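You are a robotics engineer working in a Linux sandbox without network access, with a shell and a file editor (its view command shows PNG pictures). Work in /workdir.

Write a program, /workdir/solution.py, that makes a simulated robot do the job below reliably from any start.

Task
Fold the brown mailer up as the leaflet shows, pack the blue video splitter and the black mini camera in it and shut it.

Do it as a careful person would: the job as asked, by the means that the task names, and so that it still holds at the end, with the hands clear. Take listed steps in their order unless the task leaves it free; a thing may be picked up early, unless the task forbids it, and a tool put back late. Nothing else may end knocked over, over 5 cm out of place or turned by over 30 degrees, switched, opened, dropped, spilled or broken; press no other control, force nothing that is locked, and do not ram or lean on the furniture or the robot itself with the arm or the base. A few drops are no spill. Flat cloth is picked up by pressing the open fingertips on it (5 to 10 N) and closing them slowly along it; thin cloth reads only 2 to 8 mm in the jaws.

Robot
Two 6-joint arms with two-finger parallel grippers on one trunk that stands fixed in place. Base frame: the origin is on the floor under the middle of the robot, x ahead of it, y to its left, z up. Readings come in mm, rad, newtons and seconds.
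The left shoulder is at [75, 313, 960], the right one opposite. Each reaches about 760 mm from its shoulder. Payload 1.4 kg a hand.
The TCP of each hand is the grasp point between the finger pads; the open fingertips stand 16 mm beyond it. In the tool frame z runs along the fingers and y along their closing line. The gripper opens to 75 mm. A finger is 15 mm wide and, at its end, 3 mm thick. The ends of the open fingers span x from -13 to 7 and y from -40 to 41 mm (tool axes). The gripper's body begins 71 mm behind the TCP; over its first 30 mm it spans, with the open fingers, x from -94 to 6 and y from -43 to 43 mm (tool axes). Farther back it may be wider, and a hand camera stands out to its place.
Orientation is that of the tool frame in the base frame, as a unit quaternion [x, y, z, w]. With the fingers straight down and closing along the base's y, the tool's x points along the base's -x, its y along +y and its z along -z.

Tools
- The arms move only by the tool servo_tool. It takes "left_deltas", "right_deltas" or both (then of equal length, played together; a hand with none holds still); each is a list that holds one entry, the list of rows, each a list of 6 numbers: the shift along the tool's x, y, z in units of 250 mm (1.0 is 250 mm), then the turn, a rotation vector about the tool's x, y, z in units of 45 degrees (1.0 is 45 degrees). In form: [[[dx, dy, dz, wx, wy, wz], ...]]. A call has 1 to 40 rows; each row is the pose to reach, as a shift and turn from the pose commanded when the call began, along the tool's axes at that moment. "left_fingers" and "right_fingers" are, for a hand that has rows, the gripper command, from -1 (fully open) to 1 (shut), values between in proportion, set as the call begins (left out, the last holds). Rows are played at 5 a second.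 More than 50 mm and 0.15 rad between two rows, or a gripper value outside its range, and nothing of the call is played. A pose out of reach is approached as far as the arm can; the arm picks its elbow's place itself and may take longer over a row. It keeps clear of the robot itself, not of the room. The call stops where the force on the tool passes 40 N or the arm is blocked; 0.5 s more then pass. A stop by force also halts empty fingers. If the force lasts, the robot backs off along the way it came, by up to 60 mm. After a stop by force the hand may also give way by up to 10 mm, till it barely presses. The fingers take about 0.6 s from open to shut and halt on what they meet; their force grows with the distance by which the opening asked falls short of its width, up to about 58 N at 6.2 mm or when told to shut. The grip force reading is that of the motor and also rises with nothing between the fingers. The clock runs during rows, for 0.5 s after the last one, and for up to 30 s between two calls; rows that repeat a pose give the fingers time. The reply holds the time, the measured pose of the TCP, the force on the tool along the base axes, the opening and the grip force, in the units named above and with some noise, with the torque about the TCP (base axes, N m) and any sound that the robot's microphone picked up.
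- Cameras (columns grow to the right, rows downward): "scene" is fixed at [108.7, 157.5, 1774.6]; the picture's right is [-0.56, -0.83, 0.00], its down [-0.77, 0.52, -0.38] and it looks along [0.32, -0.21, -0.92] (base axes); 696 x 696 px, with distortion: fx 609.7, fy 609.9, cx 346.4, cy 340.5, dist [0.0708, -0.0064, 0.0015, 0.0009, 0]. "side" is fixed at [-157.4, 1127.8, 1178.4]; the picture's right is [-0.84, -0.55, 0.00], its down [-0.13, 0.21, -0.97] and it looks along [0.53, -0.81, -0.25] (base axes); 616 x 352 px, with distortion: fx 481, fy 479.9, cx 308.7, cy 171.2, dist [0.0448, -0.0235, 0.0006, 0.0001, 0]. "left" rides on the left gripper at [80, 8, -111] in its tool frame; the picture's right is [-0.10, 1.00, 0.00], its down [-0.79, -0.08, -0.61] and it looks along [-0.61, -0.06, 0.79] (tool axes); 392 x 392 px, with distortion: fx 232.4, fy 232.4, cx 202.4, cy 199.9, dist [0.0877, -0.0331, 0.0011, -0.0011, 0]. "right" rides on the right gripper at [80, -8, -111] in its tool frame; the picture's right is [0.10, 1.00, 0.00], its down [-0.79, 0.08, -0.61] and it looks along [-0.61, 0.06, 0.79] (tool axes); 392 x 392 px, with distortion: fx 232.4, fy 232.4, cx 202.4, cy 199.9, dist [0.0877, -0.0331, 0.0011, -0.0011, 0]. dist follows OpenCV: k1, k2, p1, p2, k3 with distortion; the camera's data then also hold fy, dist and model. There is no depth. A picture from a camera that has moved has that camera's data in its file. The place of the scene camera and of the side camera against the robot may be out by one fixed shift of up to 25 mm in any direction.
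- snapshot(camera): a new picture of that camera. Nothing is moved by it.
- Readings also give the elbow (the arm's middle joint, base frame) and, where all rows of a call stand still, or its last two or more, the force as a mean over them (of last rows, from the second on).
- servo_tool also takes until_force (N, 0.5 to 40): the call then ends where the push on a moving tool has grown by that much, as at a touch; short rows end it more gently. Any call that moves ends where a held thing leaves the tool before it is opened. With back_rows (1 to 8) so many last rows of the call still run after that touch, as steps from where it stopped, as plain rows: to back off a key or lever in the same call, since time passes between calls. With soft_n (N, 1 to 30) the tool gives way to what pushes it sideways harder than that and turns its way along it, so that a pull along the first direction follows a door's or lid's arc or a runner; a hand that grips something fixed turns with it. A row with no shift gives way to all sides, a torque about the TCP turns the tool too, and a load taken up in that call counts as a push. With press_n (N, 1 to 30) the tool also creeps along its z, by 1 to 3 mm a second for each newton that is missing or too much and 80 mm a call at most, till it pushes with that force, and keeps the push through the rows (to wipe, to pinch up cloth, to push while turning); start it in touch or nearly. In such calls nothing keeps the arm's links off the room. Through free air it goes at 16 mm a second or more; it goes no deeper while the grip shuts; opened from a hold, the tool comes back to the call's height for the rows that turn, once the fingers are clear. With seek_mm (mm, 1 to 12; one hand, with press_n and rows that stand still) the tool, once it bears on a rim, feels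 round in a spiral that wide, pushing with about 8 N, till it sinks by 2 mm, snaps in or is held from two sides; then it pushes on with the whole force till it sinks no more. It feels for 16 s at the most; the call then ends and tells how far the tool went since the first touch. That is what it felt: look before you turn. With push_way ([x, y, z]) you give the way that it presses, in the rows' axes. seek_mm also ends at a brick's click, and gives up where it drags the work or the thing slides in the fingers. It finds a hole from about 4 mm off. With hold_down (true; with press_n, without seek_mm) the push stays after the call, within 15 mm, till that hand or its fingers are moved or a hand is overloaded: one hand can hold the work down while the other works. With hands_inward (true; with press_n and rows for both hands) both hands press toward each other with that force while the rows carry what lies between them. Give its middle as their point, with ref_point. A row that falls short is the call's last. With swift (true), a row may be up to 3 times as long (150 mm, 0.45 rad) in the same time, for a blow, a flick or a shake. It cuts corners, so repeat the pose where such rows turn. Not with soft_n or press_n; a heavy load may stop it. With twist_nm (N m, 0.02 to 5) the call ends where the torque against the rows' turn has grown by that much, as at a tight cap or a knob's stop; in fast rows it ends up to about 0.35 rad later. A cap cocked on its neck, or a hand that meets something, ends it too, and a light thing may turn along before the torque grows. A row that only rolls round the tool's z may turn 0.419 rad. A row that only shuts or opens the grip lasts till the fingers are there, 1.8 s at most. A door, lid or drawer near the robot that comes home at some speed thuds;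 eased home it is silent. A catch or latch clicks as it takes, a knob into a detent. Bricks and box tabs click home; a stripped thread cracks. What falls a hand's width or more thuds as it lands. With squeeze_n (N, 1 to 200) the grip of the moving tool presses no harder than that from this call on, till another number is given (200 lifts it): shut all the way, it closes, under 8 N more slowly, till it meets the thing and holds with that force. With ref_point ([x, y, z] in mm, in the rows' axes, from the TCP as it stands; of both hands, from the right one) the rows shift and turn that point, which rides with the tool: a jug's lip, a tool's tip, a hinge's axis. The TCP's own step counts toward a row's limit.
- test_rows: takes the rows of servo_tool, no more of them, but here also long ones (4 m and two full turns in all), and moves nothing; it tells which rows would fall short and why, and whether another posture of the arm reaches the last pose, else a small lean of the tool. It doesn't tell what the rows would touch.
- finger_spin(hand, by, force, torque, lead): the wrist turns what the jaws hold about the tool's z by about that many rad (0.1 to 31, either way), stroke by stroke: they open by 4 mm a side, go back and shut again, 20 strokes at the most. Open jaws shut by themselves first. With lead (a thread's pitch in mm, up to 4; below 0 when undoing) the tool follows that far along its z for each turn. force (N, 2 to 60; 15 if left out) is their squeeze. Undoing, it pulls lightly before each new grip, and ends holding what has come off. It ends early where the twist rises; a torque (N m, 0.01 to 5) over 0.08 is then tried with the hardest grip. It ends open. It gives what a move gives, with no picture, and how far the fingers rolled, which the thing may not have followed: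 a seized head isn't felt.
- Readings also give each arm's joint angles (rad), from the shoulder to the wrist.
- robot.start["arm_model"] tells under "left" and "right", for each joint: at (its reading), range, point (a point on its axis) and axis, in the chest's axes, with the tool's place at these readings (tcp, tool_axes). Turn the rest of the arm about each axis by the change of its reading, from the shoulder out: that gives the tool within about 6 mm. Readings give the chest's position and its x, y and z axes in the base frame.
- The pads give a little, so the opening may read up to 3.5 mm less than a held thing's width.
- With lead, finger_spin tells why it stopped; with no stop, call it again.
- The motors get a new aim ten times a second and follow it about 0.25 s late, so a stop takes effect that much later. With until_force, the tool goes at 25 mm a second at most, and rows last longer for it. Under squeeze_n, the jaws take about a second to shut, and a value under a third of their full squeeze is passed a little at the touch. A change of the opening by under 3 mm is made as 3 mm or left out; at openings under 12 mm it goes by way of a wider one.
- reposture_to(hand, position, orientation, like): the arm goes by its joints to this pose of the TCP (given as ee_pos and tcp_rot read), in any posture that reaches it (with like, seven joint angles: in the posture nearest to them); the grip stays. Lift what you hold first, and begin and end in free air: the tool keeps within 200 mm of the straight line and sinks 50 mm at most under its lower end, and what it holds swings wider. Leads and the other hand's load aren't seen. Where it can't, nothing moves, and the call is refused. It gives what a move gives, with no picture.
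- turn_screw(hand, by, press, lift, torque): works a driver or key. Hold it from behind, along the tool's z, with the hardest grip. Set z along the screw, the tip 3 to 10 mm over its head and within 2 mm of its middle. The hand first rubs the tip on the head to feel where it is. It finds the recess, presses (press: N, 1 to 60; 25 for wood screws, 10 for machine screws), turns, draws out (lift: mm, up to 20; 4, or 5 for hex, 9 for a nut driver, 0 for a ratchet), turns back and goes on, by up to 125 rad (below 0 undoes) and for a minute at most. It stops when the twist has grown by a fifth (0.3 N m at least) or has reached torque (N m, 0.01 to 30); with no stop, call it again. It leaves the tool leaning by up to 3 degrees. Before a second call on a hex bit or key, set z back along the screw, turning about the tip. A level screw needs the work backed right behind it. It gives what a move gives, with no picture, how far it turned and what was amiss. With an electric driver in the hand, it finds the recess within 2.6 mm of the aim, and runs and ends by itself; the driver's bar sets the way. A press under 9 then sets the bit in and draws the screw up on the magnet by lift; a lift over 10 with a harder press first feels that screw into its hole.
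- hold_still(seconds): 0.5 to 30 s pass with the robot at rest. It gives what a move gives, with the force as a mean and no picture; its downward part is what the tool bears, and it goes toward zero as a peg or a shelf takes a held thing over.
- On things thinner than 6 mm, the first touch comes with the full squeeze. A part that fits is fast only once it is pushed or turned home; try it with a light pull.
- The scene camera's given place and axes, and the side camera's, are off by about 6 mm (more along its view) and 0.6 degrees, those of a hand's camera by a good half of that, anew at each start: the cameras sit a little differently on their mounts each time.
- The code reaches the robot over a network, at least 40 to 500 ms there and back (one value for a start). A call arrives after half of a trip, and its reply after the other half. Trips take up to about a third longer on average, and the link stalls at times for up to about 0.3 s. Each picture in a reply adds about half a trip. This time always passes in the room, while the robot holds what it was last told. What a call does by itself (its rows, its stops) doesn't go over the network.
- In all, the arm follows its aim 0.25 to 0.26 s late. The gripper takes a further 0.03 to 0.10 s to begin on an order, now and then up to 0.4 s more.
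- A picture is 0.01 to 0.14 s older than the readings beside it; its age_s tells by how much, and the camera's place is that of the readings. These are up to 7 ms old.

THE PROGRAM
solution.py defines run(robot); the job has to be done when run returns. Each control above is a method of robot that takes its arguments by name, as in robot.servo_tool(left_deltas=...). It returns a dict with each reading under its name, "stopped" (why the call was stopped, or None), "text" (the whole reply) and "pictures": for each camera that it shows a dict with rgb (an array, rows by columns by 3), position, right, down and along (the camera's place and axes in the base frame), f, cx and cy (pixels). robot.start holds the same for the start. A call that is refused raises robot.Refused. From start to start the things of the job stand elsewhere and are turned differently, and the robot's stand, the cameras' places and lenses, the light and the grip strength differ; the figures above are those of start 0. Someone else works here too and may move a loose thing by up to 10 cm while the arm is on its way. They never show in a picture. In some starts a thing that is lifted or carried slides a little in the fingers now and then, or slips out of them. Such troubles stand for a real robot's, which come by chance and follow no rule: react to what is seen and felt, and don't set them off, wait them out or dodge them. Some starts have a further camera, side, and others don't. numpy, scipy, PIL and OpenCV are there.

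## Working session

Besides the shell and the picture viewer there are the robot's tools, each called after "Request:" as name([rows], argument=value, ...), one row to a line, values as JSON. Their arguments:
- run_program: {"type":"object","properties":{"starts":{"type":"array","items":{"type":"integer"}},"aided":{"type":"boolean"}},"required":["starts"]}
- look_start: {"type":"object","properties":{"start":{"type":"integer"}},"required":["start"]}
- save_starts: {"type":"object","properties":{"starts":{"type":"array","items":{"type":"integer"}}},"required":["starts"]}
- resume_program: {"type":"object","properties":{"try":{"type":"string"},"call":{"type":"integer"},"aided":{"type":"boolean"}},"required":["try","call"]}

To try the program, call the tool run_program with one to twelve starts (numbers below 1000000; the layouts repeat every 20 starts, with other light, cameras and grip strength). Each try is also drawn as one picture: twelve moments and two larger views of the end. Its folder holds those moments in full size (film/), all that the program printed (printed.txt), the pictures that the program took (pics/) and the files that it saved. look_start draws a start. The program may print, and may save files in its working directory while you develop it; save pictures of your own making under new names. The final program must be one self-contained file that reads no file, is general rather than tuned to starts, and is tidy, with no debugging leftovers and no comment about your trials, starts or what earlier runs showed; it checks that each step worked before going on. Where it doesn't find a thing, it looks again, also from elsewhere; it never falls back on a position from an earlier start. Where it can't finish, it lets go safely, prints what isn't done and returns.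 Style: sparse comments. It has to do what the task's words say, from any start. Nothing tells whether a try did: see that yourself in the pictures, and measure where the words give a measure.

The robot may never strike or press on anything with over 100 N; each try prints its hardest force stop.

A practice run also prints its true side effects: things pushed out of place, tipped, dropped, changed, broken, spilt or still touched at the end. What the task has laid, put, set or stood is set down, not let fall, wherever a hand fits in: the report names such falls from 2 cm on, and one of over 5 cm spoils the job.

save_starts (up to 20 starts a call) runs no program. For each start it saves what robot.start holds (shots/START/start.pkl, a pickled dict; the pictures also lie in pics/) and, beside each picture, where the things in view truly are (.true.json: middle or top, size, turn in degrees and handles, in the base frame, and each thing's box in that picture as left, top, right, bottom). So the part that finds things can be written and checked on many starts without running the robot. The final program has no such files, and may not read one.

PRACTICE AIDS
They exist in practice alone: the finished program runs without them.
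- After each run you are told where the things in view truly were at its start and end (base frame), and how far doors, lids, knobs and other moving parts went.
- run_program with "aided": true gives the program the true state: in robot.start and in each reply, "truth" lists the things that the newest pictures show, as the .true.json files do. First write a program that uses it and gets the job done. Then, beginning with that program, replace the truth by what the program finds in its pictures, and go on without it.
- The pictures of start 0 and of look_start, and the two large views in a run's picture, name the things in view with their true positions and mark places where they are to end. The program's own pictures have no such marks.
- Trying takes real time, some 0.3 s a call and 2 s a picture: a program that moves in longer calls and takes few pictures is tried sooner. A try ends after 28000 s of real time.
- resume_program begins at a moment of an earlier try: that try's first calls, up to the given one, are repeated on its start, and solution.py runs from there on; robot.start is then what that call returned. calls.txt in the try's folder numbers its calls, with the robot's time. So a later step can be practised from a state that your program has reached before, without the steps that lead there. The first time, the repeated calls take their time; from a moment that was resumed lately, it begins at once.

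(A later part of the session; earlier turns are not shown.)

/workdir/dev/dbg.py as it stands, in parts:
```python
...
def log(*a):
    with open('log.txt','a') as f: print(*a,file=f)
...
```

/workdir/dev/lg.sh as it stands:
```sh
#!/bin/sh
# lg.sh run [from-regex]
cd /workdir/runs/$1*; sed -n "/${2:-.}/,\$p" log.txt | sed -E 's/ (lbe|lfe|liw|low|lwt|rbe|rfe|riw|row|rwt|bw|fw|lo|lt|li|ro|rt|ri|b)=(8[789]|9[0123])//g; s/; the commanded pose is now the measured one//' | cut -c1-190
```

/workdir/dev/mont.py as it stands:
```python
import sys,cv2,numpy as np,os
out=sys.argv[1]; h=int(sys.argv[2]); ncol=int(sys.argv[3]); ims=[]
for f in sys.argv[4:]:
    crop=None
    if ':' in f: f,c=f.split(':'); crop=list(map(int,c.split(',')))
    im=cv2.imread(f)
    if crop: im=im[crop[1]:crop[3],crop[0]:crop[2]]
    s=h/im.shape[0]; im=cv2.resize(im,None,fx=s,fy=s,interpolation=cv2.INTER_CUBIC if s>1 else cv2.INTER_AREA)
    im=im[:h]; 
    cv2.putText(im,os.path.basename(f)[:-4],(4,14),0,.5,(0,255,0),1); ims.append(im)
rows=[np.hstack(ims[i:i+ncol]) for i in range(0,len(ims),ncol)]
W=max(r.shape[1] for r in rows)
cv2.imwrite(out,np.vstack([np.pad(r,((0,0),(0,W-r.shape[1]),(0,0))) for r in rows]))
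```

Request:
run_program(starts=[20,41,62,84,109,131,156,177], aided=true)

```text
start 20: the program ran to its end; ended at 527 s after 241 calls; force stops 2, the hardest at 40 N; side effects: none; picture: runs/030_start20/film.png
truly, at the start (base frame, mm): brown mailer middle [388.0, 78.0, 741.0], turned -107.0 degrees; blue video splitter middle [634.0, -148.0, 750.0], turned 117.0 degrees; brown mailer inside top [392.0, 77.0, 743.0], turned -107.0 degrees; black mini camera middle [640.0, 245.0, 751.0], turned -14.0 degrees; brown mailer left front ear middle [337.0, 230.0, 741.0], turned to -0.0 degrees (shut 90.0, open 0.0); brown mailer front wall middle [299.0, 105.0, 741.0], turned to 0.0 degrees (shut 90.0, open 0.0); brown mailer left outer wall middle [428.0, 215.0, 741.0], turned to -0.0 degrees (shut 90.0, open 0.0); brown mailer left wall top middle [439.0, 251.0, 741.0], turned to 0.0 degrees (shut 90.0, open 0.0); top tool cabinet drawer middle [551.0, -600.0, 872.0], slid to 0.0 (shut 0.0, open 375.0); brown mailer left inner wall middle [450.0, 286.0, 741.0], turned to 0.0 degrees (shut 90.0, open 0.0); brown mailer right front ear middle [263.0, -21.0, 741.0], turned to -0.0 degrees (shut 90.0, open 0.0); second tool cabinet drawer middle [551.0, -600.0, 779.0], slid to 0.0 (shut 0.0, open 375.0); brown mailer left back ear middle [513.0, 178.0, 741.0], turned to 0.0 degrees (shut 90.0, open 0.0); brown mailer back wall middle [477.0, 52.0, 741.0], turned to -0.0 degrees (shut 90.0, open 0.0); brown mailer right outer wall middle [347.0, -58.0, 741.0], turned to -0.0 degrees (shut 90.0, open 0.0); brown mailer right inner wall middle [326.0, -129.0, 741.0], turned to 0.0 degrees (shut 90.0, open 0.0)
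truly, at the end (base frame, mm): brown mailer middle [347.0, 94.0, 741.0], turned -117.0 degrees; blue video splitter middle [643.0, -60.0, 750.0], turned 121.0 degrees; brown mailer inside top [351.0, 92.0, 743.0], turned -117.0 degrees; black mini camera middle [554.0, 328.0, 751.0], turned -25.0 degrees; brown mailer tuck flap middle [395.0, 69.0, 955.0], turned to -0.9 degrees (shut 90.0, open 0.0); brown mailer left wall top middle [395.0, 188.0, 810.0], turned to 88.2 degrees (shut 90.0, open 0.0); brown mailer left lid wing middle [454.0, 177.0, 867.0], turned to -1.0 degrees (shut 90.0, open 0.0); brown mailer left front ear middle [366.0, 202.0, 774.0], turned to 89.5 degrees (shut 90.0, open 0.0); brown mailer front wall middle [295.0, 121.0, 775.0], turned to 90.6 degrees (shut 90.0, open 0.0); brown mailer left inner wall middle [393.0, 184.0, 776.0], turned to 91.2 degrees (shut 90.0, open 0.0); brown mailer left outer wall middle [397.0, 191.0, 776.0], turned to 89.6 degrees (shut 90.0, open 0.0); brown mailer lid middle [398.0, 68.0, 867.0], turned to 1.5 degrees (shut 90.0, open 0.0); brown mailer right lid wing middle [341.0, -40.0, 867.0], turned to 1.5 degrees (shut 90.0, open 0.0); brown mailer left back ear middle [424.0, 173.0, 774.0], turned to 89.5 degrees (shut 90.0, open 0.0); brown mailer right wall top middle [299.0, 0.0, 810.0], turned to 88.9 degrees (shut 90.0, open 0.0); brown mailer back wall middle [400.0, 67.0, 776.0], turned to 90.4 degrees (shut 90.0, open 0.0)
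truly, parts that move: brown mailer left front ear turns from 90 (shut) to 0 (open) degrees: -0 at the start, -76.7 to 172 on the way, 89.5 at the end; brown mailer front wall turns from 90 (shut) to 0 (open) degrees: 0 at the start, 0 to 161.1 on the way, 90.6 at the end; brown mailer left outer wall turns from 90 (shut) to 0 (open) degrees: -0 at the start, -0 to 90.6 on the way, 89.6 at the end; brown mailer left wall top turns from 90 (shut) to 0 (open) degrees: 0 at the start, 0 to 94.1 on the way, 88.2 at the end; top tool cabinet drawer slides from 0 (shut) to 375 (open) mm: 0 at the start, 0 to 0 on the way, 0 at the end; brown mailer left inner wall turns from 90 (shut) to 0 (open) degrees: 0 at the start, 0 to 111.7 on the way, 91.2 at the end; brown mailer right front ear turns from 90 (shut) to 0 (open) degrees: -0 at the start, -76.7 to 172 on the way, 89.5 at the end; second tool cabinet drawer slides from 0 (shut) to 375 (open) mm: 0 at the start, 0 to 0 on the way, 0 at the end
Stopped at: pack the video splitter. Not done: pack the video splitter, pack the mini camera, fold the wings, fold the flap, tuck the wings in, shut the lid

start 41: the program ran to its end; ended at 152 s after 89 calls; force stops 1, the hardest at 40 N; side effects: none; picture: runs/030_start41/film.png
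truly, at the start (base frame, mm): brown mailer middle [391.0, 34.0, 741.0], turned -120.0 degrees; blue video splitter middle [596.0, -238.0, 750.0], turned -26.0 degrees; brown mailer inside top [394.0, 32.0, 743.0], turned -120.0 degrees; black mini camera middle [642.0, 243.0, 751.0], turned -34.0 degrees; folded work shorts middle [408.0, 478.0, 764.0], turned -89.0 degrees; folded work shorts middle [402.0, 469.0, 748.0], turned -91.0 degrees; brown mailer right inner wall middle [283.0, -154.0, 742.0], turned to -0.0 degrees (shut 90.0, open 0.0); top tool cabinet drawer middle [551.0, -700.0, 872.0], slid to 0.0 (shut 0.0, open 375.0); brown mailer right wall top middle [301.0, -122.0, 741.0], turned to -0.0 degrees (shut 90.0, open 0.0); brown mailer right back ear middle [405.0, -125.0, 741.0], turned to 0.0 degrees (shut 90.0, open 0.0); brown mailer left front ear middle [376.0, 194.0, 741.0], turned to -0.0 degrees (shut 90.0, open 0.0); second tool cabinet drawer middle [551.0, -700.0, 779.0], slid to 0.0 (shut 0.0, open 375.0); brown mailer right lid wing middle [490.0, -164.0, 742.0], turned to 0.0 degrees (shut 90.0, open 0.0); brown mailer right outer wall middle [320.0, -90.0, 741.0], turned to -0.0 degrees (shut 90.0, open 0.0); brown mailer left inner wall middle [498.0, 222.0, 741.0], turned to -0.0 degrees (shut 90.0, open 0.0); brown mailer left wall top middle [480.0, 190.0, 741.0], turned to -0.0 degrees (shut 90.0, open 0.0)
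truly, at the end (base frame, mm): brown mailer middle [411.0, 29.0, 742.0], turned -88.0 degrees; blue video splitter middle [596.0, -238.0, 750.0], turned -26.0 degrees; brown mailer inside top [415.0, 29.0, 743.0], turned -88.0 degrees; black mini camera middle [642.0, 243.0, 751.0], turned -34.0 degrees; brown mailer left front ear middle [315.0, 157.0, 745.0], turned to 0.2 degrees (shut 90.0, open 0.0); brown mailer left inner wall middle [403.0, 246.0, 742.0], turned to -0.0 degrees (shut 90.0, open 0.0); brown mailer right front ear middle [324.0, -105.0, 745.0], turned to 0.1 degrees (shut 90.0, open 0.0); brown mailer right inner wall middle [418.0, -187.0, 742.0], turned to 0.0 degrees (shut 90.0, open 0.0); brown mailer left wall top middle [405.0, 209.0, 742.0], turned to -0.0 degrees (shut 90.0, open 0.0); brown mailer left outer wall middle [406.0, 172.0, 742.0], turned to 0.0 degrees (shut 90.0, open 0.0); brown mailer right wall top middle [417.0, -151.0, 742.0], turned to 0.0 degrees (shut 90.0, open 0.0); brown mailer right outer wall middle [416.0, -113.0, 742.0], turned to 0.0 degrees (shut 90.0, open 0.0); brown mailer left back ear middle [478.0, 137.0, 782.0], turned to 89.5 degrees (shut 90.0, open 0.0); folded work shorts middle [408.0, 478.0, 764.0], turned -89.0 degrees; folded work shorts middle [402.0, 469.0, 748.0], turned -91.0 degrees; brown mailer front wall middle [318.0, 26.0, 745.0], turned to 5.6 degrees (shut 90.0, open 0.0)
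truly, parts that move: brown mailer right inner wall turns from 90 (shut) to 0 (open) degrees: -0 at the start, -0 to -0 on the way, 0 at the end; top tool cabinet drawer slides from 0 (shut) to 375 (open) mm: 0 at the start, 0 to 0 on the way, 0 at the end; brown mailer right wall top turns from 90 (shut) to 0 (open) degrees: -0 at the start, -0 to -0 on the way, 0 at the end; brown mailer right back ear turns from 90 (shut) to 0 (open) degrees: 0 at the start, 0 to 172 on the way, 89.2 at the end; brown mailer left front ear turns from 90 (shut) to 0 (open) degrees: -0 at the start, -0 to 0.2 on the way, 0.2 at the end; second tool cabinet drawer slides from 0 (shut) to 375 (open) mm: 0 at the start, 0 to 0 on the way, 0 at the end; brown mailer right lid wing turns from 90 (shut) to 0 (open) degrees: 0 at the start, 0 to 0.1 on the way, 0.1 at the end; brown mailer right outer wall turns from 90 (shut) to 0 (open) degrees: -0 at the start, -0 to 0.6 on the way, 0 at the end
Stopped at: the back wall was not raised. Not done: raise the back wall, raise the front wall, fold the front ears, hold the back wall upright, lock the side walls, pack the video splitter, pack the mini camera, fold the wings, fold the flap, tuck the wings in, shut the lid

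start 62: the program ran to its end; ended at 263 s after 140 calls; force stops 1, the hardest at 40 N; side effects: none; picture: runs/030_start62/film.png
truly, at the start (base frame, mm): brown mailer middle [278.0, 110.0, 741.0], turned -84.0 degrees; blue video splitter middle [457.0, -160.0, 750.0], turned -155.0 degrees; brown mailer inside top [282.0, 111.0, 743.0], turned -84.0 degrees; black mini camera middle [500.0, 337.0, 751.0], turned -38.0 degrees; brown mailer right outer wall middle [294.0, -31.0, 741.0], turned to -0.0 degrees (shut 90.0, open 0.0); brown mailer right wall top middle [299.0, -68.0, 741.0], turned to 0.0 degrees (shut 90.0, open 0.0); brown mailer right inner wall middle [303.0, -105.0, 741.0], turned to 0.0 degrees (shut 90.0, open 0.0); brown mailer right front ear middle [202.0, -30.0, 741.0], turned to -0.0 degrees (shut 90.0, open 0.0); brown mailer right back ear middle [384.0, -10.0, 741.0], turned to 0.0 degrees (shut 90.0, open 0.0); folded work shorts middle [358.0, 578.0, 764.0], turned -89.0 degrees; brown mailer front wall middle [186.0, 100.0, 741.0], turned to 0.0 degrees (shut 90.0, open 0.0); folded work shorts middle [352.0, 569.0, 748.0], turned -91.0 degrees; brown mailer back wall middle [371.0, 121.0, 741.0], turned to -0.0 degrees (shut 90.0, open 0.0); brown mailer right lid wing middle [476.0, 10.0, 741.0], turned to 0.0 degrees (shut 90.0, open 0.0); brown mailer left inner wall middle [254.0, 326.0, 741.0], turned to 0.0 degrees (shut 90.0, open 0.0); brown mailer left wall top middle [258.0, 289.0, 741.0], turned to 0.0 degrees (shut 90.0, open 0.0)
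truly, at the end (base frame, mm): brown mailer middle [385.0, 105.0, 741.0], turned -86.0 degrees; blue video splitter middle [459.0, -165.0, 750.0], turned -156.0 degrees; brown mailer inside top [389.0, 106.0, 743.0], turned -86.0 degrees; black mini camera middle [500.0, 337.0, 751.0], turned -38.0 degrees; brown mailer left lid wing middle [438.0, 231.0, 867.0], turned to -1.2 degrees (shut 90.0, open 0.0); brown mailer left wall top middle [378.0, 211.0, 810.0], turned to 88.9 degrees (shut 90.0, open 0.0); brown mailer left front ear middle [345.0, 208.0, 775.0], turned to 89.5 degrees (shut 90.0, open 0.0); brown mailer left outer wall middle [378.0, 214.0, 776.0], turned to 89.6 degrees (shut 90.0, open 0.0); brown mailer left inner wall middle [379.0, 207.0, 776.0], turned to 90.5 degrees (shut 90.0, open 0.0); brown mailer tuck flap middle [446.0, 109.0, 955.0], turned to 0.0 degrees (shut 90.0, open 0.0); brown mailer left back ear middle [411.0, 212.0, 774.0], turned to 89.5 degrees (shut 90.0, open 0.0); brown mailer lid middle [445.0, 109.0, 867.0], turned to -0.8 degrees (shut 90.0, open 0.0); brown mailer front wall middle [325.0, 102.0, 775.0], turned to 88.4 degrees (shut 90.0, open 0.0); brown mailer right inner wall middle [398.0, -107.0, 770.0], turned to 0.9 degrees (shut 90.0, open 0.0); brown mailer right wall top middle [396.0, -72.0, 760.0], turned to 0.8 degrees (shut 90.0, open 0.0); brown mailer right lid wing middle [452.0, -13.0, 867.0], turned to 0.0 degrees (shut 90.0, open 0.0)
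truly, parts that move: brown mailer right outer wall turns from 90 (shut) to 0 (open) degrees: -0 at the start, -0 to 38 on the way, 14.8 at the end; brown mailer right wall top turns from 90 (shut) to 0 (open) degrees: 0 at the start, 0 to 2.7 on the way, 0.8 at the end; brown mailer right inner wall turns from 90 (shut) to 0 (open) degrees: 0 at the start, 0 to 2.4 on the way, 0.9 at the end; brown mailer right front ear turns from 90 (shut) to 0 (open) degrees: -0 at the start, -78.2 to 172 on the way, 81.7 at the end; brown mailer right back ear turns from 90 (shut) to 0 (open) degrees: 0 at the start, 0 to 172 on the way, 92.3 at the end; brown mailer front wall turns from 90 (shut) to 0 (open) degrees: 0 at the start, 0 to 161.5 on the way, 88.4 at the end; brown mailer back wall turns from 90 (shut) to 0 (open) degrees: -0 at the start, -0 to 92.3 on the way, 90 at the end; brown mailer right lid wing turns from 90 (shut) to 0 (open) degrees: 0 at the start, 0 to 0 on the way, 0 at the end
Stopped at: lock the side walls. Not done: lock the side walls, pack the video splitter, pack the mini camera, fold the wings, fold the flap, tuck the wings in, shut the lid

start 84: the program ran to its end; ended at 456 s after 260 calls; force stops 1, the hardest at 40 N; side effects: none; picture: runs/030_start84/film.png
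truly, at the start (base frame, mm): brown mailer middle [441.0, 12.0, 741.0], turned -61.0 degrees; blue video splitter middle [674.0, -166.0, 750.0], turned 27.0 degrees; brown mailer inside top [444.0, 14.0, 743.0], turned -61.0 degrees; black mini camera middle [668.0, 292.0, 751.0], turned 23.0 degrees; folded work shorts middle [458.0, 528.0, 764.0], turned -89.0 degrees; folded work shorts middle [452.0, 519.0, 748.0], turned -91.0 degrees; brown mailer left inner wall middle [334.0, 200.0, 741.0], turned to 0.0 degrees (shut 90.0, open 0.0); top tool cabinet drawer middle [601.0, -650.0, 872.0], slid to 0.0 (shut 0.0, open 375.0); brown mailer left wall top middle [352.0, 168.0, 741.0], turned to 0.0 degrees (shut 90.0, open 0.0); brown mailer right front ear middle [425.0, -148.0, 741.0], turned to -0.0 degrees (shut 90.0, open 0.0); second tool cabinet drawer middle [601.0, -650.0, 779.0], slid to 0.0 (shut 0.0, open 375.0); brown mailer left outer wall middle [371.0, 136.0, 741.0], turned to -0.0 degrees (shut 90.0, open 0.0); brown mailer left back ear middle [456.0, 171.0, 741.0], turned to 0.0 degrees (shut 90.0, open 0.0)
truly, at the end (base frame, mm): brown mailer middle [384.0, 74.0, 741.0], turned -94.0 degrees; blue video splitter middle [399.0, 52.0, 753.0], turned 88.0 degrees; brown mailer inside top [388.0, 74.0, 743.0], turned -94.0 degrees; black mini camera middle [443.0, 321.0, 751.0], turned -26.0 degrees; brown mailer left wall top middle [392.0, 179.0, 810.0], turned to 86.9 degrees (shut 90.0, open 0.0); brown mailer left lid wing middle [454.0, 191.0, 867.0], turned to -1.2 degrees (shut 90.0, open 0.0); brown mailer left front ear middle [359.0, 181.0, 775.0], turned to 89.5 degrees (shut 90.0, open 0.0); brown mailer left outer wall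 middle [392.0, 182.0, 776.0], turned to 89.6 degrees (shut 90.0, open 0.0); brown mailer left inner wall middle [392.0, 175.0, 776.0], turned to 92.5 degrees (shut 90.0, open 0.0); brown mailer tuck flap middle [445.0, 69.0, 955.0], turned to -0.0 degrees (shut 90.0, open 0.0); brown mailer left back ear middle [425.0, 176.0, 774.0], turned to 89.5 degrees (shut 90.0, open 0.0); brown mailer front wall middle [325.0, 79.0, 775.0], turned to 89.2 degrees (shut 90.0, open 0.0); brown mailer right lid wing middle [435.0, -53.0, 867.0], turned to -1.2 degrees (shut 90.0, open 0.0); brown mailer lid middle [444.0, 70.0, 867.0], turned to -0.3 degrees (shut 90.0, open 0.0); brown mailer right wall top middle [376.0, -31.0, 810.0], turned to 87.2 degrees (shut 90.0, open 0.0); brown mailer right front ear middle [343.0, -28.0, 775.0], turned to 89.5 degrees (shut 90.0, open 0.0)
truly, parts that move: brown mailer left inner wall turns from 90 (shut) to 0 (open) degrees: 0 at the start, 0 to 111.6 on the way, 92.5 at the end; top tool cabinet drawer slides from 0 (shut) to 375 (open) mm: 0 at the start, 0 to 0 on the way, 0 at the end; brown mailer left wall top turns from 90 (shut) to 0 (open) degrees: 0 at the start, -0.1 to 90 on the way, 86.9 at the end; brown mailer right front ear turns from 90 (shut) to 0 (open) degrees: -0 at the start, -76.9 to 172 on the way, 89.5 at the end; second tool cabinet drawer slides from 0 (shut) to 375 (open) mm: 0 at the start, 0 to 0 on the way, 0 at the end; brown mailer left outer wall turns from 90 (shut) to 0 (open) degrees: -0 at the start, -0 to 90.5 on the way, 89.6 at the end; brown mailer left back ear turns from 90 (shut) to 0 (open) degrees: 0 at the start, 0 to 172 on the way, 89.5 at the end; brown mailer left front ear turns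 from 90 (shut) to 0 (open) degrees: -0 at the start, -76.9 to 172 on the way, 89.5 at the end
Stopped at: pack the mini camera. Not done: pack the mini camera, fold the wings, fold the flap, tuck the wings in, shut the lid

start 109: the program ran to its end; ended at 86 s after 67 calls; force stops 0; side effects: none; picture: runs/030_start109/film.png
truly, at the start (base frame, mm): brown mailer middle [308.0, -63.0, 741.0], turned -76.0 degrees; blue video splitter middle [556.0, -280.0, 750.0], turned -16.0 degrees; brown mailer inside top [312.0, -62.0, 743.0], turned -76.0 degrees; black mini camera middle [437.0, 182.0, 751.0], turned 137.0 degrees; folded work shorts middle [358.0, 428.0, 764.0], turned -89.0 degrees; folded work shorts middle [352.0, 419.0, 748.0], turned -91.0 degrees; top tool cabinet drawer middle [501.0, -750.0, 872.0], slid to 0.0 (shut 0.0, open 375.0); second tool cabinet drawer middle [501.0, -750.0, 779.0], slid to 0.0 (shut 0.0, open 375.0); brown mailer right inner wall middle [362.0, -273.0, 741.0], turned to 0.0 degrees (shut 90.0, open 0.0); brown mailer left inner wall middle [254.0, 147.0, 741.0], turned to 0.0 degrees (shut 90.0, open 0.0); third tool cabinet drawer middle [501.0, -750.0, 685.0], slid to 0.0 (shut 0.0, open 375.0); brown mailer right wall top middle [353.0, -237.0, 741.0], turned to 0.0 degrees (shut 90.0, open 0.0); brown mailer left wall top middle [263.0, 111.0, 741.0], turned to 0.0 degrees (shut 90.0, open 0.0); brown mailer right front ear middle [252.0, -213.0, 741.0], turned to -0.0 degrees (shut 90.0, open 0.0); brown mailer right outer wall middle [344.0, -201.0, 741.0], turned to -0.0 degrees (shut 90.0, open 0.0); brown mailer left back ear middle [364.0, 87.0, 741.0], turned to 0.0 degrees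 (shut 90.0, open 0.0)
truly, at the end (base frame, mm): brown mailer middle [286.0, -42.0, 742.0], turned -91.0 degrees; blue video splitter middle [556.0, -280.0, 750.0], turned -16.0 degrees; brown mailer inside top [290.0, -42.0, 743.0], turned -91.0 degrees; black mini camera middle [437.0, 182.0, 751.0], turned 137.0 degrees; brown mailer left inner wall middle [289.0, 175.0, 742.0], turned to 0.0 degrees (shut 90.0, open 0.0); brown mailer left wall top middle [289.0, 138.0, 742.0], turned to 0.1 degrees (shut 90.0, open 0.0); brown mailer right inner wall middle [283.0, -259.0, 742.0], turned to 0.0 degrees (shut 90.0, open 0.0); brown mailer left outer wall middle [288.0, 100.0, 742.0], turned to 0.0 degrees (shut 90.0, open 0.0); brown mailer right wall top middle [284.0, -222.0, 742.0], turned to 0.0 degrees (shut 90.0, open 0.0); folded work shorts middle [358.0, 428.0, 764.0], turned -89.0 degrees; brown mailer left front ear middle [196.0, 91.0, 742.0], turned to 0.2 degrees (shut 90.0, open 0.0); brown mailer right front ear middle [193.0, -172.0, 742.0], turned to 0.0 degrees (shut 90.0, open 0.0); brown mailer right outer wall middle [284.0, -184.0, 742.0], turned to 0.0 degrees (shut 90.0, open 0.0); folded work shorts middle [352.0, 419.0, 748.0], turned -91.0 degrees; brown mailer left back ear middle [380.0, 88.0, 742.0], turned to 0.5 degrees (shut 90.0, open 0.0); brown mailer right back ear middle [376.0, -175.0, 742.0], turned to 0.3 degrees (shut 90.0, open 0.0)
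truly, parts that move: top tool cabinet drawer slides from 0 (shut) to 375 (open) mm: 0 at the start, 0 to 0 on the way, 0 at the end; second tool cabinet drawer slides from 0 (shut) to 375 (open) mm: 0 at the start, 0 to 0 on the way, 0 at the end; brown mailer right inner wall turns from 90 (shut) to 0 (open) degrees: 0 at the start, 0 to 0 on the way, 0 at the end; brown mailer left inner wall turns from 90 (shut) to 0 (open) degrees: 0 at the start, -0.1 to 0 on the way, 0 at the end; third tool cabinet drawer slides from 0 (shut) to 375 (open) mm: 0 at the start, 0 to 0 on the way, 0 at the end; brown mailer right wall top turns from 90 (shut) to 0 (open) degrees: 0 at the start, 0 to 0 on the way, 0 at the end; brown mailer left wall top turns from 90 (shut) to 0 (open) degrees: 0 at the start, 0 to 0.1 on the way, 0.1 at the end; brown mailer right front ear turns from 90 (shut) to 0 (open) degrees: -0 at the start, -0 to -0 on the way, 0 at the end
Stopped at: clear the way. Not done: clear the way, fold the right back ear, fold the left back ear, raise the back wall, raise the front wall, fold the front ears, hold the back wall upright, lock the side walls, pack the video splitter, pack the mini camera, fold the wings, fold the flap, tuck the wings in, shut the lid

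start 131: the program ran to its end; ended at 284 s after 146 calls; force stops 2, the hardest at 40 N; side effects: none; picture: runs/030_start131/film.png
truly, at the start (base frame, mm): brown mailer middle [290.0, -87.0, 741.0], turned -80.0 degrees; blue video splitter middle [498.0, -282.0, 750.0], turned -8.0 degrees; brown mailer inside top [294.0, -86.0, 743.0], turned -80.0 degrees; black mini camera middle [403.0, 159.0, 751.0], turned 109.0 degrees; folded work shorts middle [358.0, 428.0, 764.0], turned -89.0 degrees; folded work shorts middle [352.0, 419.0, 748.0], turned -91.0 degrees; brown mailer left inner wall middle [251.0, 126.0, 741.0], turned to 0.0 degrees (shut 90.0, open 0.0); brown mailer right inner wall middle [329.0, -300.0, 741.0], turned to 0.0 degrees (shut 90.0, open 0.0); brown mailer left wall top middle [257.0, 90.0, 741.0], turned to 0.0 degrees (shut 90.0, open 0.0); brown mailer right wall top middle [323.0, -264.0, 741.0], turned to 0.0 degrees (shut 90.0, open 0.0); brown mailer right front ear middle [224.0, -233.0, 741.0], turned to -0.0 degrees (shut 90.0, open 0.0); top tool cabinet drawer middle [501.0, -750.0, 872.0], slid to 0.0 (shut 0.0, open 375.0); brown mailer right outer wall middle [316.0, -227.0, 741.0], turned to -0.0 degrees (shut 90.0, open 0.0); brown mailer left back ear middle [356.0, 59.0, 741.0], turned to 0.0 degrees (shut 90.0, open 0.0); brown mailer left outer wall middle [264.0, 53.0, 741.0], turned to -0.0 degrees (shut 90.0, open 0.0); brown mailer left lid wing middle [449.0, 67.0, 741.0], turned to 0.0 degrees (shut 90.0, open 0.0)
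truly, at the end (base frame, mm): brown mailer middle [392.0, 65.0, 768.0], turned -88.0 degrees; blue video splitter middle [498.0, -282.0, 750.0], turned -8.0 degrees; brown mailer inside top [396.0, 65.0, 768.0], turned -88.0 degrees; black mini camera middle [529.0, 279.0, 751.0], turned 155.0 degrees; brown mailer left front ear middle [370.0, 166.0, 819.0], turned to 93.0 degrees (shut 90.0, open 0.0); brown mailer left inner wall middle [392.0, 280.0, 786.0], turned to 2.3 degrees (shut 90.0, open 0.0); brown mailer left wall top middle [390.0, 244.0, 779.0], turned to 2.5 degrees (shut 90.0, open 0.0); brown mailer left outer wall middle [390.0, 207.0, 775.0], turned to 6.1 degrees (shut 90.0, open 0.0); brown mailer front wall middle [347.0, 62.0, 825.0], turned to 81.4 degrees (shut 90.0, open 0.0); brown mailer right inner wall middle [409.0, -149.0, 788.0], turned to 0.0 degrees (shut 90.0, open 0.0); folded work shorts middle [366.0, 458.0, 764.0], turned -83.0 degrees; brown mailer left back ear middle [467.0, 170.0, 781.0], turned to 91.8 degrees (shut 90.0, open 0.0); folded work shorts middle [361.0, 451.0, 748.0], turned -85.0 degrees; brown mailer right wall top middle [404.0, -113.0, 780.0], turned to 0.0 degrees (shut 90.0, open 0.0); brown mailer right front ear middle [375.0, -42.0, 814.0], turned to 90.6 degrees (shut 90.0, open 0.0); brown mailer right outer wall middle [399.0, -77.0, 773.0], turned to 14.3 degrees (shut 90.0, open 0.0)
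truly, parts that move: brown mailer left inner wall turns from 90 (shut) to 0 (open) degrees: 0 at the start, -3.1 to 2.8 on the way, 2.3 at the end; brown mailer right inner wall turns from 90 (shut) to 0 (open) degrees: 0 at the start, 0 to 0 on the way, 0 at the end; brown mailer left wall top turns from 90 (shut) to 0 (open) degrees: 0 at the start, -3.5 to 3.2 on the way, 2.5 at the end; brown mailer right wall top turns from 90 (shut) to 0 (open) degrees: 0 at the start, 0 to 0 on the way, 0 at the end; brown mailer right front ear turns from 90 (shut) to 0 (open) degrees: -0 at the start, -73.9 to 172 on the way, 90.6 at the end; top tool cabinet drawer slides from 0 (shut) to 375 (open) mm: 0 at the start, 0 to 0 on the way, 0 at the end; brown mailer right outer wall turns from 90 (shut) to 0 (open) degrees: -0 at the start, -0 to 36.5 on the way, 14.3 at the end; brown mailer left back ear turns from 90 (shut) to 0 (open) degrees: 0 at the start, 0 to 172 on the way, 91.8 at the end
Stopped at: the left wall is not locked. Not done: lock the side walls, pack the video splitter, pack the mini camera, fold the wings, fold the flap, tuck the wings in, shut the lid

start 156: the program ran to its end; ended at 444 s after 245 calls; force stops 0; side effects: none; picture: runs/030_start156/film.png
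truly, at the start (base frame, mm): brown mailer middle [378.0, 26.0, 741.0], turned -106.0 degrees; blue video splitter middle [544.0, -216.0, 750.0], turned -139.0 degrees; brown mailer inside top [382.0, 25.0, 743.0], turned -106.0 degrees; black mini camera middle [607.0, 178.0, 751.0], turned 2.0 degrees; brown mailer left front ear middle [327.0, 178.0, 741.0], turned to -0.0 degrees (shut 90.0, open 0.0); brown mailer right inner wall middle [318.0, -182.0, 741.0], turned to 0.0 degrees (shut 90.0, open 0.0); brown mailer right wall top middle [328.0, -146.0, 741.0], turned to 0.0 degrees (shut 90.0, open 0.0); brown mailer right outer wall middle [339.0, -110.0, 741.0], turned to -0.0 degrees (shut 90.0, open 0.0); brown mailer left outer wall middle [418.0, 163.0, 741.0], turned to -0.0 degrees (shut 90.0, open 0.0); brown mailer left wall top middle [429.0, 199.0, 741.0], turned to 0.0 degrees (shut 90.0, open 0.0); brown mailer right back ear middle [430.0, -125.0, 741.0], turned to 0.0 degrees (shut 90.0, open 0.0); brown mailer left inner wall middle [439.0, 234.0, 741.0], turned to 0.0 degrees (shut 90.0, open 0.0); brown mailer right front ear middle [254.0, -74.0, 741.0], turned to -0.0 degrees (shut 90.0, open 0.0); brown mailer front wall middle [289.0, 52.0, 741.0], turned to 0.0 degrees (shut 90.0, open 0.0); brown mailer left back ear middle [503.0, 127.0, 741.0], turned to 0.0 degrees (shut 90.0, open 0.0); brown mailer right lid wing middle [521.0, -143.0, 741.0], turned to 0.0 degrees (shut 90.0, open 0.0)
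truly, at the end (base frame, mm): brown mailer middle [377.0, 58.0, 741.0], turned -95.0 degrees; blue video splitter middle [392.0, 33.0, 753.0], turned -94.0 degrees; brown mailer inside top [381.0, 57.0, 743.0], turned -95.0 degrees; black mini camera middle [398.0, 115.0, 754.0], turned -96.0 degrees; brown mailer left lid wing middle [426.0, 166.0, 867.0], turned to 52.5 degrees (shut 90.0, open 0.0); brown mailer left wall top middle [386.0, 163.0, 810.0], turned to 85.1 degrees (shut 90.0, open 0.0); brown mailer left front ear middle [353.0, 165.0, 774.0], turned to 89.5 degrees (shut 90.0, open 0.0); brown mailer left outer wall middle [386.0, 166.0, 776.0], turned to 89.6 degrees (shut 90.0, open 0.0); brown mailer left inner wall middle [385.0, 159.0, 777.0], turned to 94.3 degrees (shut 90.0, open 0.0); brown mailer tuck flap middle [437.0, 53.0, 955.0], turned to -0.0 degrees (shut 90.0, open 0.0); brown mailer left back ear middle [418.0, 160.0, 774.0], turned to 89.5 degrees (shut 90.0, open 0.0); brown mailer right lid wing middle [407.0, -58.0, 867.0], turned to 52.1 degrees (shut 90.0, open 0.0); brown mailer front wall middle [318.0, 63.0, 775.0], turned to 89.4 degrees (shut 90.0, open 0.0); brown mailer lid middle [437.0, 53.0, 867.0], turned to -0.3 degrees (shut 90.0, open 0.0); brown mailer right wall top middle [368.0, -47.0, 810.0], turned to 87.2 degrees (shut 90.0, open 0.0); brown mailer right front ear middle [335.0, -44.0, 774.0], turned to 89.5 degrees (shut 90.0, open 0.0)
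truly, parts that move: brown mailer left front ear turns from 90 (shut) to 0 (open) degrees: -0 at the start, -76.2 to 172 on the way, 89.5 at the end; brown mailer right inner wall turns from 90 (shut) to 0 (open) degrees: 0 at the start, 0 to 111.1 on the way, 92.2 at the end; brown mailer right wall top turns from 90 (shut) to 0 (open) degrees: 0 at the start, 0 to 98.2 on the way, 87.2 at the end; brown mailer right outer wall turns from 90 (shut) to 0 (open) degrees: -0 at the start, -0 to 90.4 on the way, 89.6 at the end; brown mailer left outer wall turns from 90 (shut) to 0 (open) degrees: -0 at the start, -0 to 90.4 on the way, 89.6 at the end; brown mailer left wall top turns from 90 (shut) to 0 (open) degrees: 0 at the start, 0 to 90 on the way, 85.1 at the end; brown mailer right back ear turns from 90 (shut) to 0 (open) degrees: 0 at the start, 0 to 172 on the way, 89.5 at the end; brown mailer left inner wall turns from 90 (shut) to 0 (open) degrees: 0 at the start, 0 to 110 on the way, 94.3 at the end
Stopped at: fold the flap. Not done: fold the flap, tuck the wings in, shut the lid

start 177: the program ran to its end; ended at 331 s after 167 calls; force stops 0; side effects: none; picture: runs/030_start177/film.png
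truly, at the start (base frame, mm): brown mailer middle [376.0, 7.0, 741.0], turned -82.0 degrees; blue video splitter middle [632.0, -157.0, 750.0], turned -105.0 degrees; brown mailer inside top [380.0, 7.0, 743.0], turned -82.0 degrees; black mini camera middle [455.0, 233.0, 751.0], turned 6.0 degrees; top tool cabinet drawer middle [551.0, -650.0, 872.0], slid to 0.0 (shut 0.0, open 375.0); folded work shorts middle [408.0, 528.0, 764.0], turned -89.0 degrees; folded work shorts middle [402.0, 519.0, 748.0], turned -91.0 degrees; second tool cabinet drawer middle [551.0, -650.0, 779.0], slid to 0.0 (shut 0.0, open 375.0); brown mailer left inner wall middle [346.0, 221.0, 741.0], turned to 0.0 degrees (shut 90.0, open 0.0); third tool cabinet drawer middle [551.0, -650.0, 685.0], slid to 0.0 (shut 0.0, open 375.0); brown mailer right inner wall middle [407.0, -208.0, 741.0], turned to 0.0 degrees (shut 90.0, open 0.0); brown mailer left wall top middle [351.0, 185.0, 741.0], turned to 0.0 degrees (shut 90.0, open 0.0); brown mailer right wall top middle [401.0, -171.0, 741.0], turned to 0.0 degrees (shut 90.0, open 0.0); brown mailer left outer wall middle [356.0, 148.0, 741.0], turned to -0.0 degrees (shut 90.0, open 0.0); brown mailer left front ear middle [267.0, 124.0, 741.0], turned to -0.0 degrees (shut 90.0, open 0.0); brown mailer right front ear middle [304.0, -136.0, 741.0], turned to -0.0 degrees (shut 90.0, open 0.0)
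truly, at the end (base frame, mm): brown mailer middle [368.0, 57.0, 741.0], turned -84.0 degrees; blue video splitter middle [632.0, -157.0, 750.0], turned -105.0 degrees; brown mailer inside top [372.0, 58.0, 743.0], turned -84.0 degrees; black mini camera middle [516.0, 272.0, 751.0], turned 65.0 degrees; brown mailer left lid wing middle [413.0, 185.0, 867.0], turned to -1.2 degrees (shut 90.0, open 0.0); brown mailer left wall top middle [356.0, 162.0, 810.0], turned to 80.1 degrees (shut 90.0, open 0.0); brown mailer left front ear middle [323.0, 158.0, 775.0], turned to 89.5 degrees (shut 90.0, open 0.0); brown mailer left outer wall middle [356.0, 165.0, 776.0], turned to 89.7 degrees (shut 90.0, open 0.0); brown mailer left inner wall middle [357.0, 158.0, 777.0], turned to 99.2 degrees (shut 90.0, open 0.0); brown mailer tuck flap middle [426.0, 64.0, 955.0], turned to -0.0 degrees (shut 90.0, open 0.0); brown mailer left back ear middle [388.0, 165.0, 774.0], turned to 89.5 degrees (shut 90.0, open 0.0); brown mailer right inner wall middle [392.0, -154.0, 770.0], turned to 0.0 degrees (shut 90.0, open 0.0); brown mailer lid middle [426.0, 64.0, 867.0], turned to -0.7 degrees (shut 90.0, open 0.0); brown mailer right wall top middle [388.0, -119.0, 760.0], turned to 0.1 degrees (shut 90.0, open 0.0); brown mailer right lid wing middle [440.0, -58.0, 867.0], turned to 0.0 degrees (shut 90.0, open 0.0); brown mailer front wall middle [308.0, 51.0, 775.0], turned to 88.2 degrees (shut 90.0, open 0.0)
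truly, parts that move: top tool cabinet drawer slides from 0 (shut) to 375 (open) mm: 0 at the start, 0 to 0 on the way, 0 at the end; second tool cabinet drawer slides from 0 (shut) to 375 (open) mm: 0 at the start, 0 to 0 on the way, 0 at the end; brown mailer left inner wall turns from 90 (shut) to 0 (open) degrees: 0 at the start, 0 to 112.1 on the way, 99.2 at the end; third tool cabinet drawer slides from 0 (shut) to 375 (open) mm: 0 at the start, 0 to 0 on the way, 0 at the end; brown mailer right inner wall turns from 90 (shut) to 0 (open) degrees: 0 at the start, 0 to 0 on the way, 0 at the end; brown mailer left wall top turns from 90 (shut) to 0 (open) degrees: 0 at the start, 0 to 91.8 on the way, 80.1 at the end; brown mailer right wall top turns from 90 (shut) to 0 (open) degrees: 0 at the start, 0 to 0.1 on the way, 0.1 at the end; brown mailer left outer wall turns from 90 (shut) to 0 (open) degrees: -0 at the start, -0 to 90.4 on the way, 89.7 at the end
Stopped at: lock the side walls. Not done: lock the side walls, pack the video splitter, pack the mini camera, fold the wings, fold the flap, tuck the wings in, shut the lid
```

```bash
cd /workdir/dev; cat > sm.sh <<'E'
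#!/bin/sh
# sm.sh run : short summary of each start
for d in /workdir/runs/$1*; do echo "--- $(basename $d)"; grep -E "^==|FAILED|UPSET|AGAIN|MEASURE|TEXT|BAD|SPOT" $d/log.txt | awk '
/^==/{printf "[%s %s] ",$2,$4; next}
/MEASURE/{n=NF; if (($(n-4)-$(n-2))^2>49) printf "M(%s %s %s %s/%s) ",$2,$3,$4,$(n-4),$(n-2); next}
/TEXT/{ if ($0~/limit/) printf "FORCE "; else if ($0~/blocked/) printf "BLOCK "; else if ($0~/left the tool/) printf "left "; else if ($0~/reach/) printf "reach "; else if ($0~/click/) printf "click "; else if ($0~/thud/) printf "THUD "; else printf "text "; next}
/BAD/{printf "BAD(%s) ",$2; next}
/SPOT/{ if ($0~/None 0/) printf "none(%s) ",$2; next}
{printf "%s ",$1}'; echo; done
E
sh sm.sh 030
```

```text
--- 030_start109
[survey 0] [clear 11] reach none(left) reach reach AGAIN AGAIN AGAIN AGAIN AGAIN FAILED [fail 62] UPSET [end 67] 
--- 030_start131
[survey 0] [clear 11] AGAIN [earR 28] [earL 40] [square 52] [front 79] [fears 88] [hold 112] [sides 131] FORCE UPSET FORCE FAILED [fail 141] UPSET [end 146] 
--- 030_start156
[survey 0] [clear 11] AGAIN [earR 24] [earL 36] [square 48] [front 75] [fears 84] [hold 108] [sides 127] M(left left outer 25/nan) click M(right right outer 22/nan) click [splitter 170] [camera 187] [wings 202] [flap 219] reach reach reach UPSET AGAIN reach reach reach UPSET AGAIN reach reach reach FAILED [fail 240] UPSET [end 245] 
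--- 030_start177
[survey 0] [clear 11] AGAIN [earR 26] [earL 38] [square 50] [front 77] [fears 86] [hold 110] [sides 129] M(left left outer 25/nan) reach reach reach M(left left outer 55/90) click FAILED [fail 162] UPSET [end 167] 
--- 030_start20
[survey 0] [clear 11] AGAIN [earR 24] [earL 36] [square 48] [front 75] [fears 84] [hold 108] [sides 127] M(left left outer 24/nan) click M(right right outer 25/nan) click [splitter 170] AGAIN AGAIN AGAIN FORCE UPSET AGAIN none(scene) none(scene) AGAIN none(right) AGAIN FORCE FAILED [fail 236] UPSET [end 241] 
--- 030_start41
[survey 0] [clear 11] [earR 12] [earL 24] [square 36] FORCE UPSET AGAIN UPSET UPSET BAD(left) BAD(scene) UPSET FAILED [fail 84] UPSET [end 89] 
--- 030_start62
[survey 0] [clear 11] [earR 12] [earL 24] [square 36] M(left back 56 56/44) [front 63] [fears 72] [hold 96] [sides 115] M(left left outer 24/nan) click reach FORCE FAILED [fail 135] UPSET [end 140] 
--- 030_start84
[survey 0] [clear 11] AGAIN [earR 24] [earL 36] [square 48] [front 82] FORCE UPSET AGAIN [fears 98] [hold 122] [sides 141] M(left left outer 24/nan) click M(right right outer 23/nan) click [splitter 184] [camera 199] AGAIN none(scene) none(scene) none(left) AGAIN none(left) AGAIN none(left) AGAIN none(scene) none(scene) none(left) AGAIN none(scene) none(scene) none(left) AGAIN none(scene) none(left) FAILED [fail 255] UPSET [end 260] 
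```

```bash
cd /workdir/dev && sh lg.sh 030_start109 "== clear" | cut -c1-165 | head -42; python3 mont.py /tmp/a.png 420 4 ../runs/030_start109/film/0[2-9]*.png
```

```text
== clear call 11 wall 24
  SPOT scene the mini camera 223,149,50 0.75 true [('437,182,751', 137.0, 0)] local -231,-33,0
  SPOT scene the mini camera 337,-246,15 0.74 true [('437,182,751', 137.0, 0)] local 181,-20,0
  GRIP 105,35,0 room 34
   TEXT ['left hand out of reach, approached as far as the arm can: row 9 (row 9: the arm would meet the other arm; short by 24.0 mm and 0.122 rad)']
route:10 #14 15s L -21,20,96 e-166,40,38 F-17,3,4 w74/0 l=-0 @308,-63,-76
  SPOT left the mini camera None 0.65 true [('437,182,751', 137.0, 0)] local None
   TEXT ['left hand out of reach, approached as far as the arm can: row 1 (row 1: the arm would meet the other arm; short by 28.0 mm and 0.14 rad)']
rise:3 #16 16s L -21,20,96 e-166,40,-29 F-17,3,4 w74/0 l=-0 @308,-63,-76
   TEXT ['left hand out of reach, approached as far as the arm can: row 1 (row 1: the arm would meet the other arm; short by 26.0 mm and 0.14 rad)']
route:10 #17 17s L -21,20,96 e342,2,-154 F-16,2,3 w74/0 l=-0 @308,-63,-76
  AGAIN clear
  SPOT scene the mini camera 442,177,41 0.90 true [('437,182,751', 137.0, 0)] local -203,185,0
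  SPOT scene the mini camera 442,176,41 0.89 true [('437,182,751', 137.0, 0)] local -203,185,0
  GRIP 131,5,0 room 38
route:10 #20 22s L -143,183,49 e67,1,-18 F-2,-2,1 w75/0 l=-0 @308,-63,-76
  SPOT left the mini camera 442,178,46 0.96 true [('437,182,751', 137.0, 0)] local -205,187,0
pick:16 #22 24s L -137,184,1 e69,-1,-1 F-3,-3,11 w75/0 l=0 @308,-63,-76
pick:17 #23 26s L -136,198,3 e71,12,1 F-2,1,9 w0/43 l=-0 @297,-76,-76
pick:19 #24 28s L -144,187,51 e67,4,-16 F2,1,-1 w0/43 l=-0 @296,-77,-75
rise:3 #25 29s L -153,182,105 e58,-0,-20 F1,-0,-2 w0/43 l=-0 @296,-77,-75
route:10 #26 31s L -334,36,217 e29,18,-33 F0,-0,2 w75/0 l=-0 @296,-77,-75
  AGAIN clear
  SPOT scene the mini camera 441,177,43 0.92 true [('437,182,751', 137.0, 0)] local -204,185,0
  SPOT scene the mini camera 441,177,43 0.92 true [('437,182,751', 137.0, 0)] local -204,185,0
  GRIP 133,5,0 room 38
route:10 #29 34s L -142,183,50 e69,2,-17 F-2,-3,1 w75/0 l=-0 @296,-77,-75
  SPOT left the mini camera 442,178,46 0.95 true [('437,182,751', 137.0, 0)] local -205,186,0
pick:16 #31 37s L -136,184,2 e71,-1,-1 F-3,-3,10 w75/0 l=0 @296,-77,-75
pick:17 #32 38s L -134,194,3 e73,8,1 F-3,-1,9 w0/42 l=-0 @294,-79,-76
pick:19 #33 40s L -146,184,50 e66,1,-17 F3,3,-2 w0/42 l=-0 @294,-80,-76
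rise:3 #34 41s L -152,183,106 e60,1,-19 F0,0,-0 w0/42 l=-0 @294,-80,-76
route:10 #35 43s L -333,38,214 e30,20,-36 F2,2,0 w75/0 l=-0 @294,-80,-76
  AGAIN clear
  SPOT scene the mini camera 441,177,42 0.92 true [('437,182,751', 137.0, 0)] local -204,185,0
  SPOT scene the mini camera 441,177,42 0.92 true [('437,182,751', 137.0, 0)] local -204,185,0
  GRIP 132,5,0 room 38
route:10 #38 46s L -146,181,49 e65,-0,-18 F-4,-5,0 w75/0 l=-0 @294,-80,-76
  SPOT left the mini camera 442,178,46 0.98 true [('437,182,751', 137.0, 0)] local -205,186,0
pick:16 #40 49s L -141,179,1 e66,-6,-1 F-3,-5,10 w75/0 l=-0 @294,-80,-76
pick:17 #41 51s L -135,177,2 e72,-7,0 F-1,0,10 w0/44 l=0 @279,-56,-85
pick:19 #42 52s L -145,183,48 e66,1,-19 F0,1,-1 w0/44 l=0 @279,-56,-85
```

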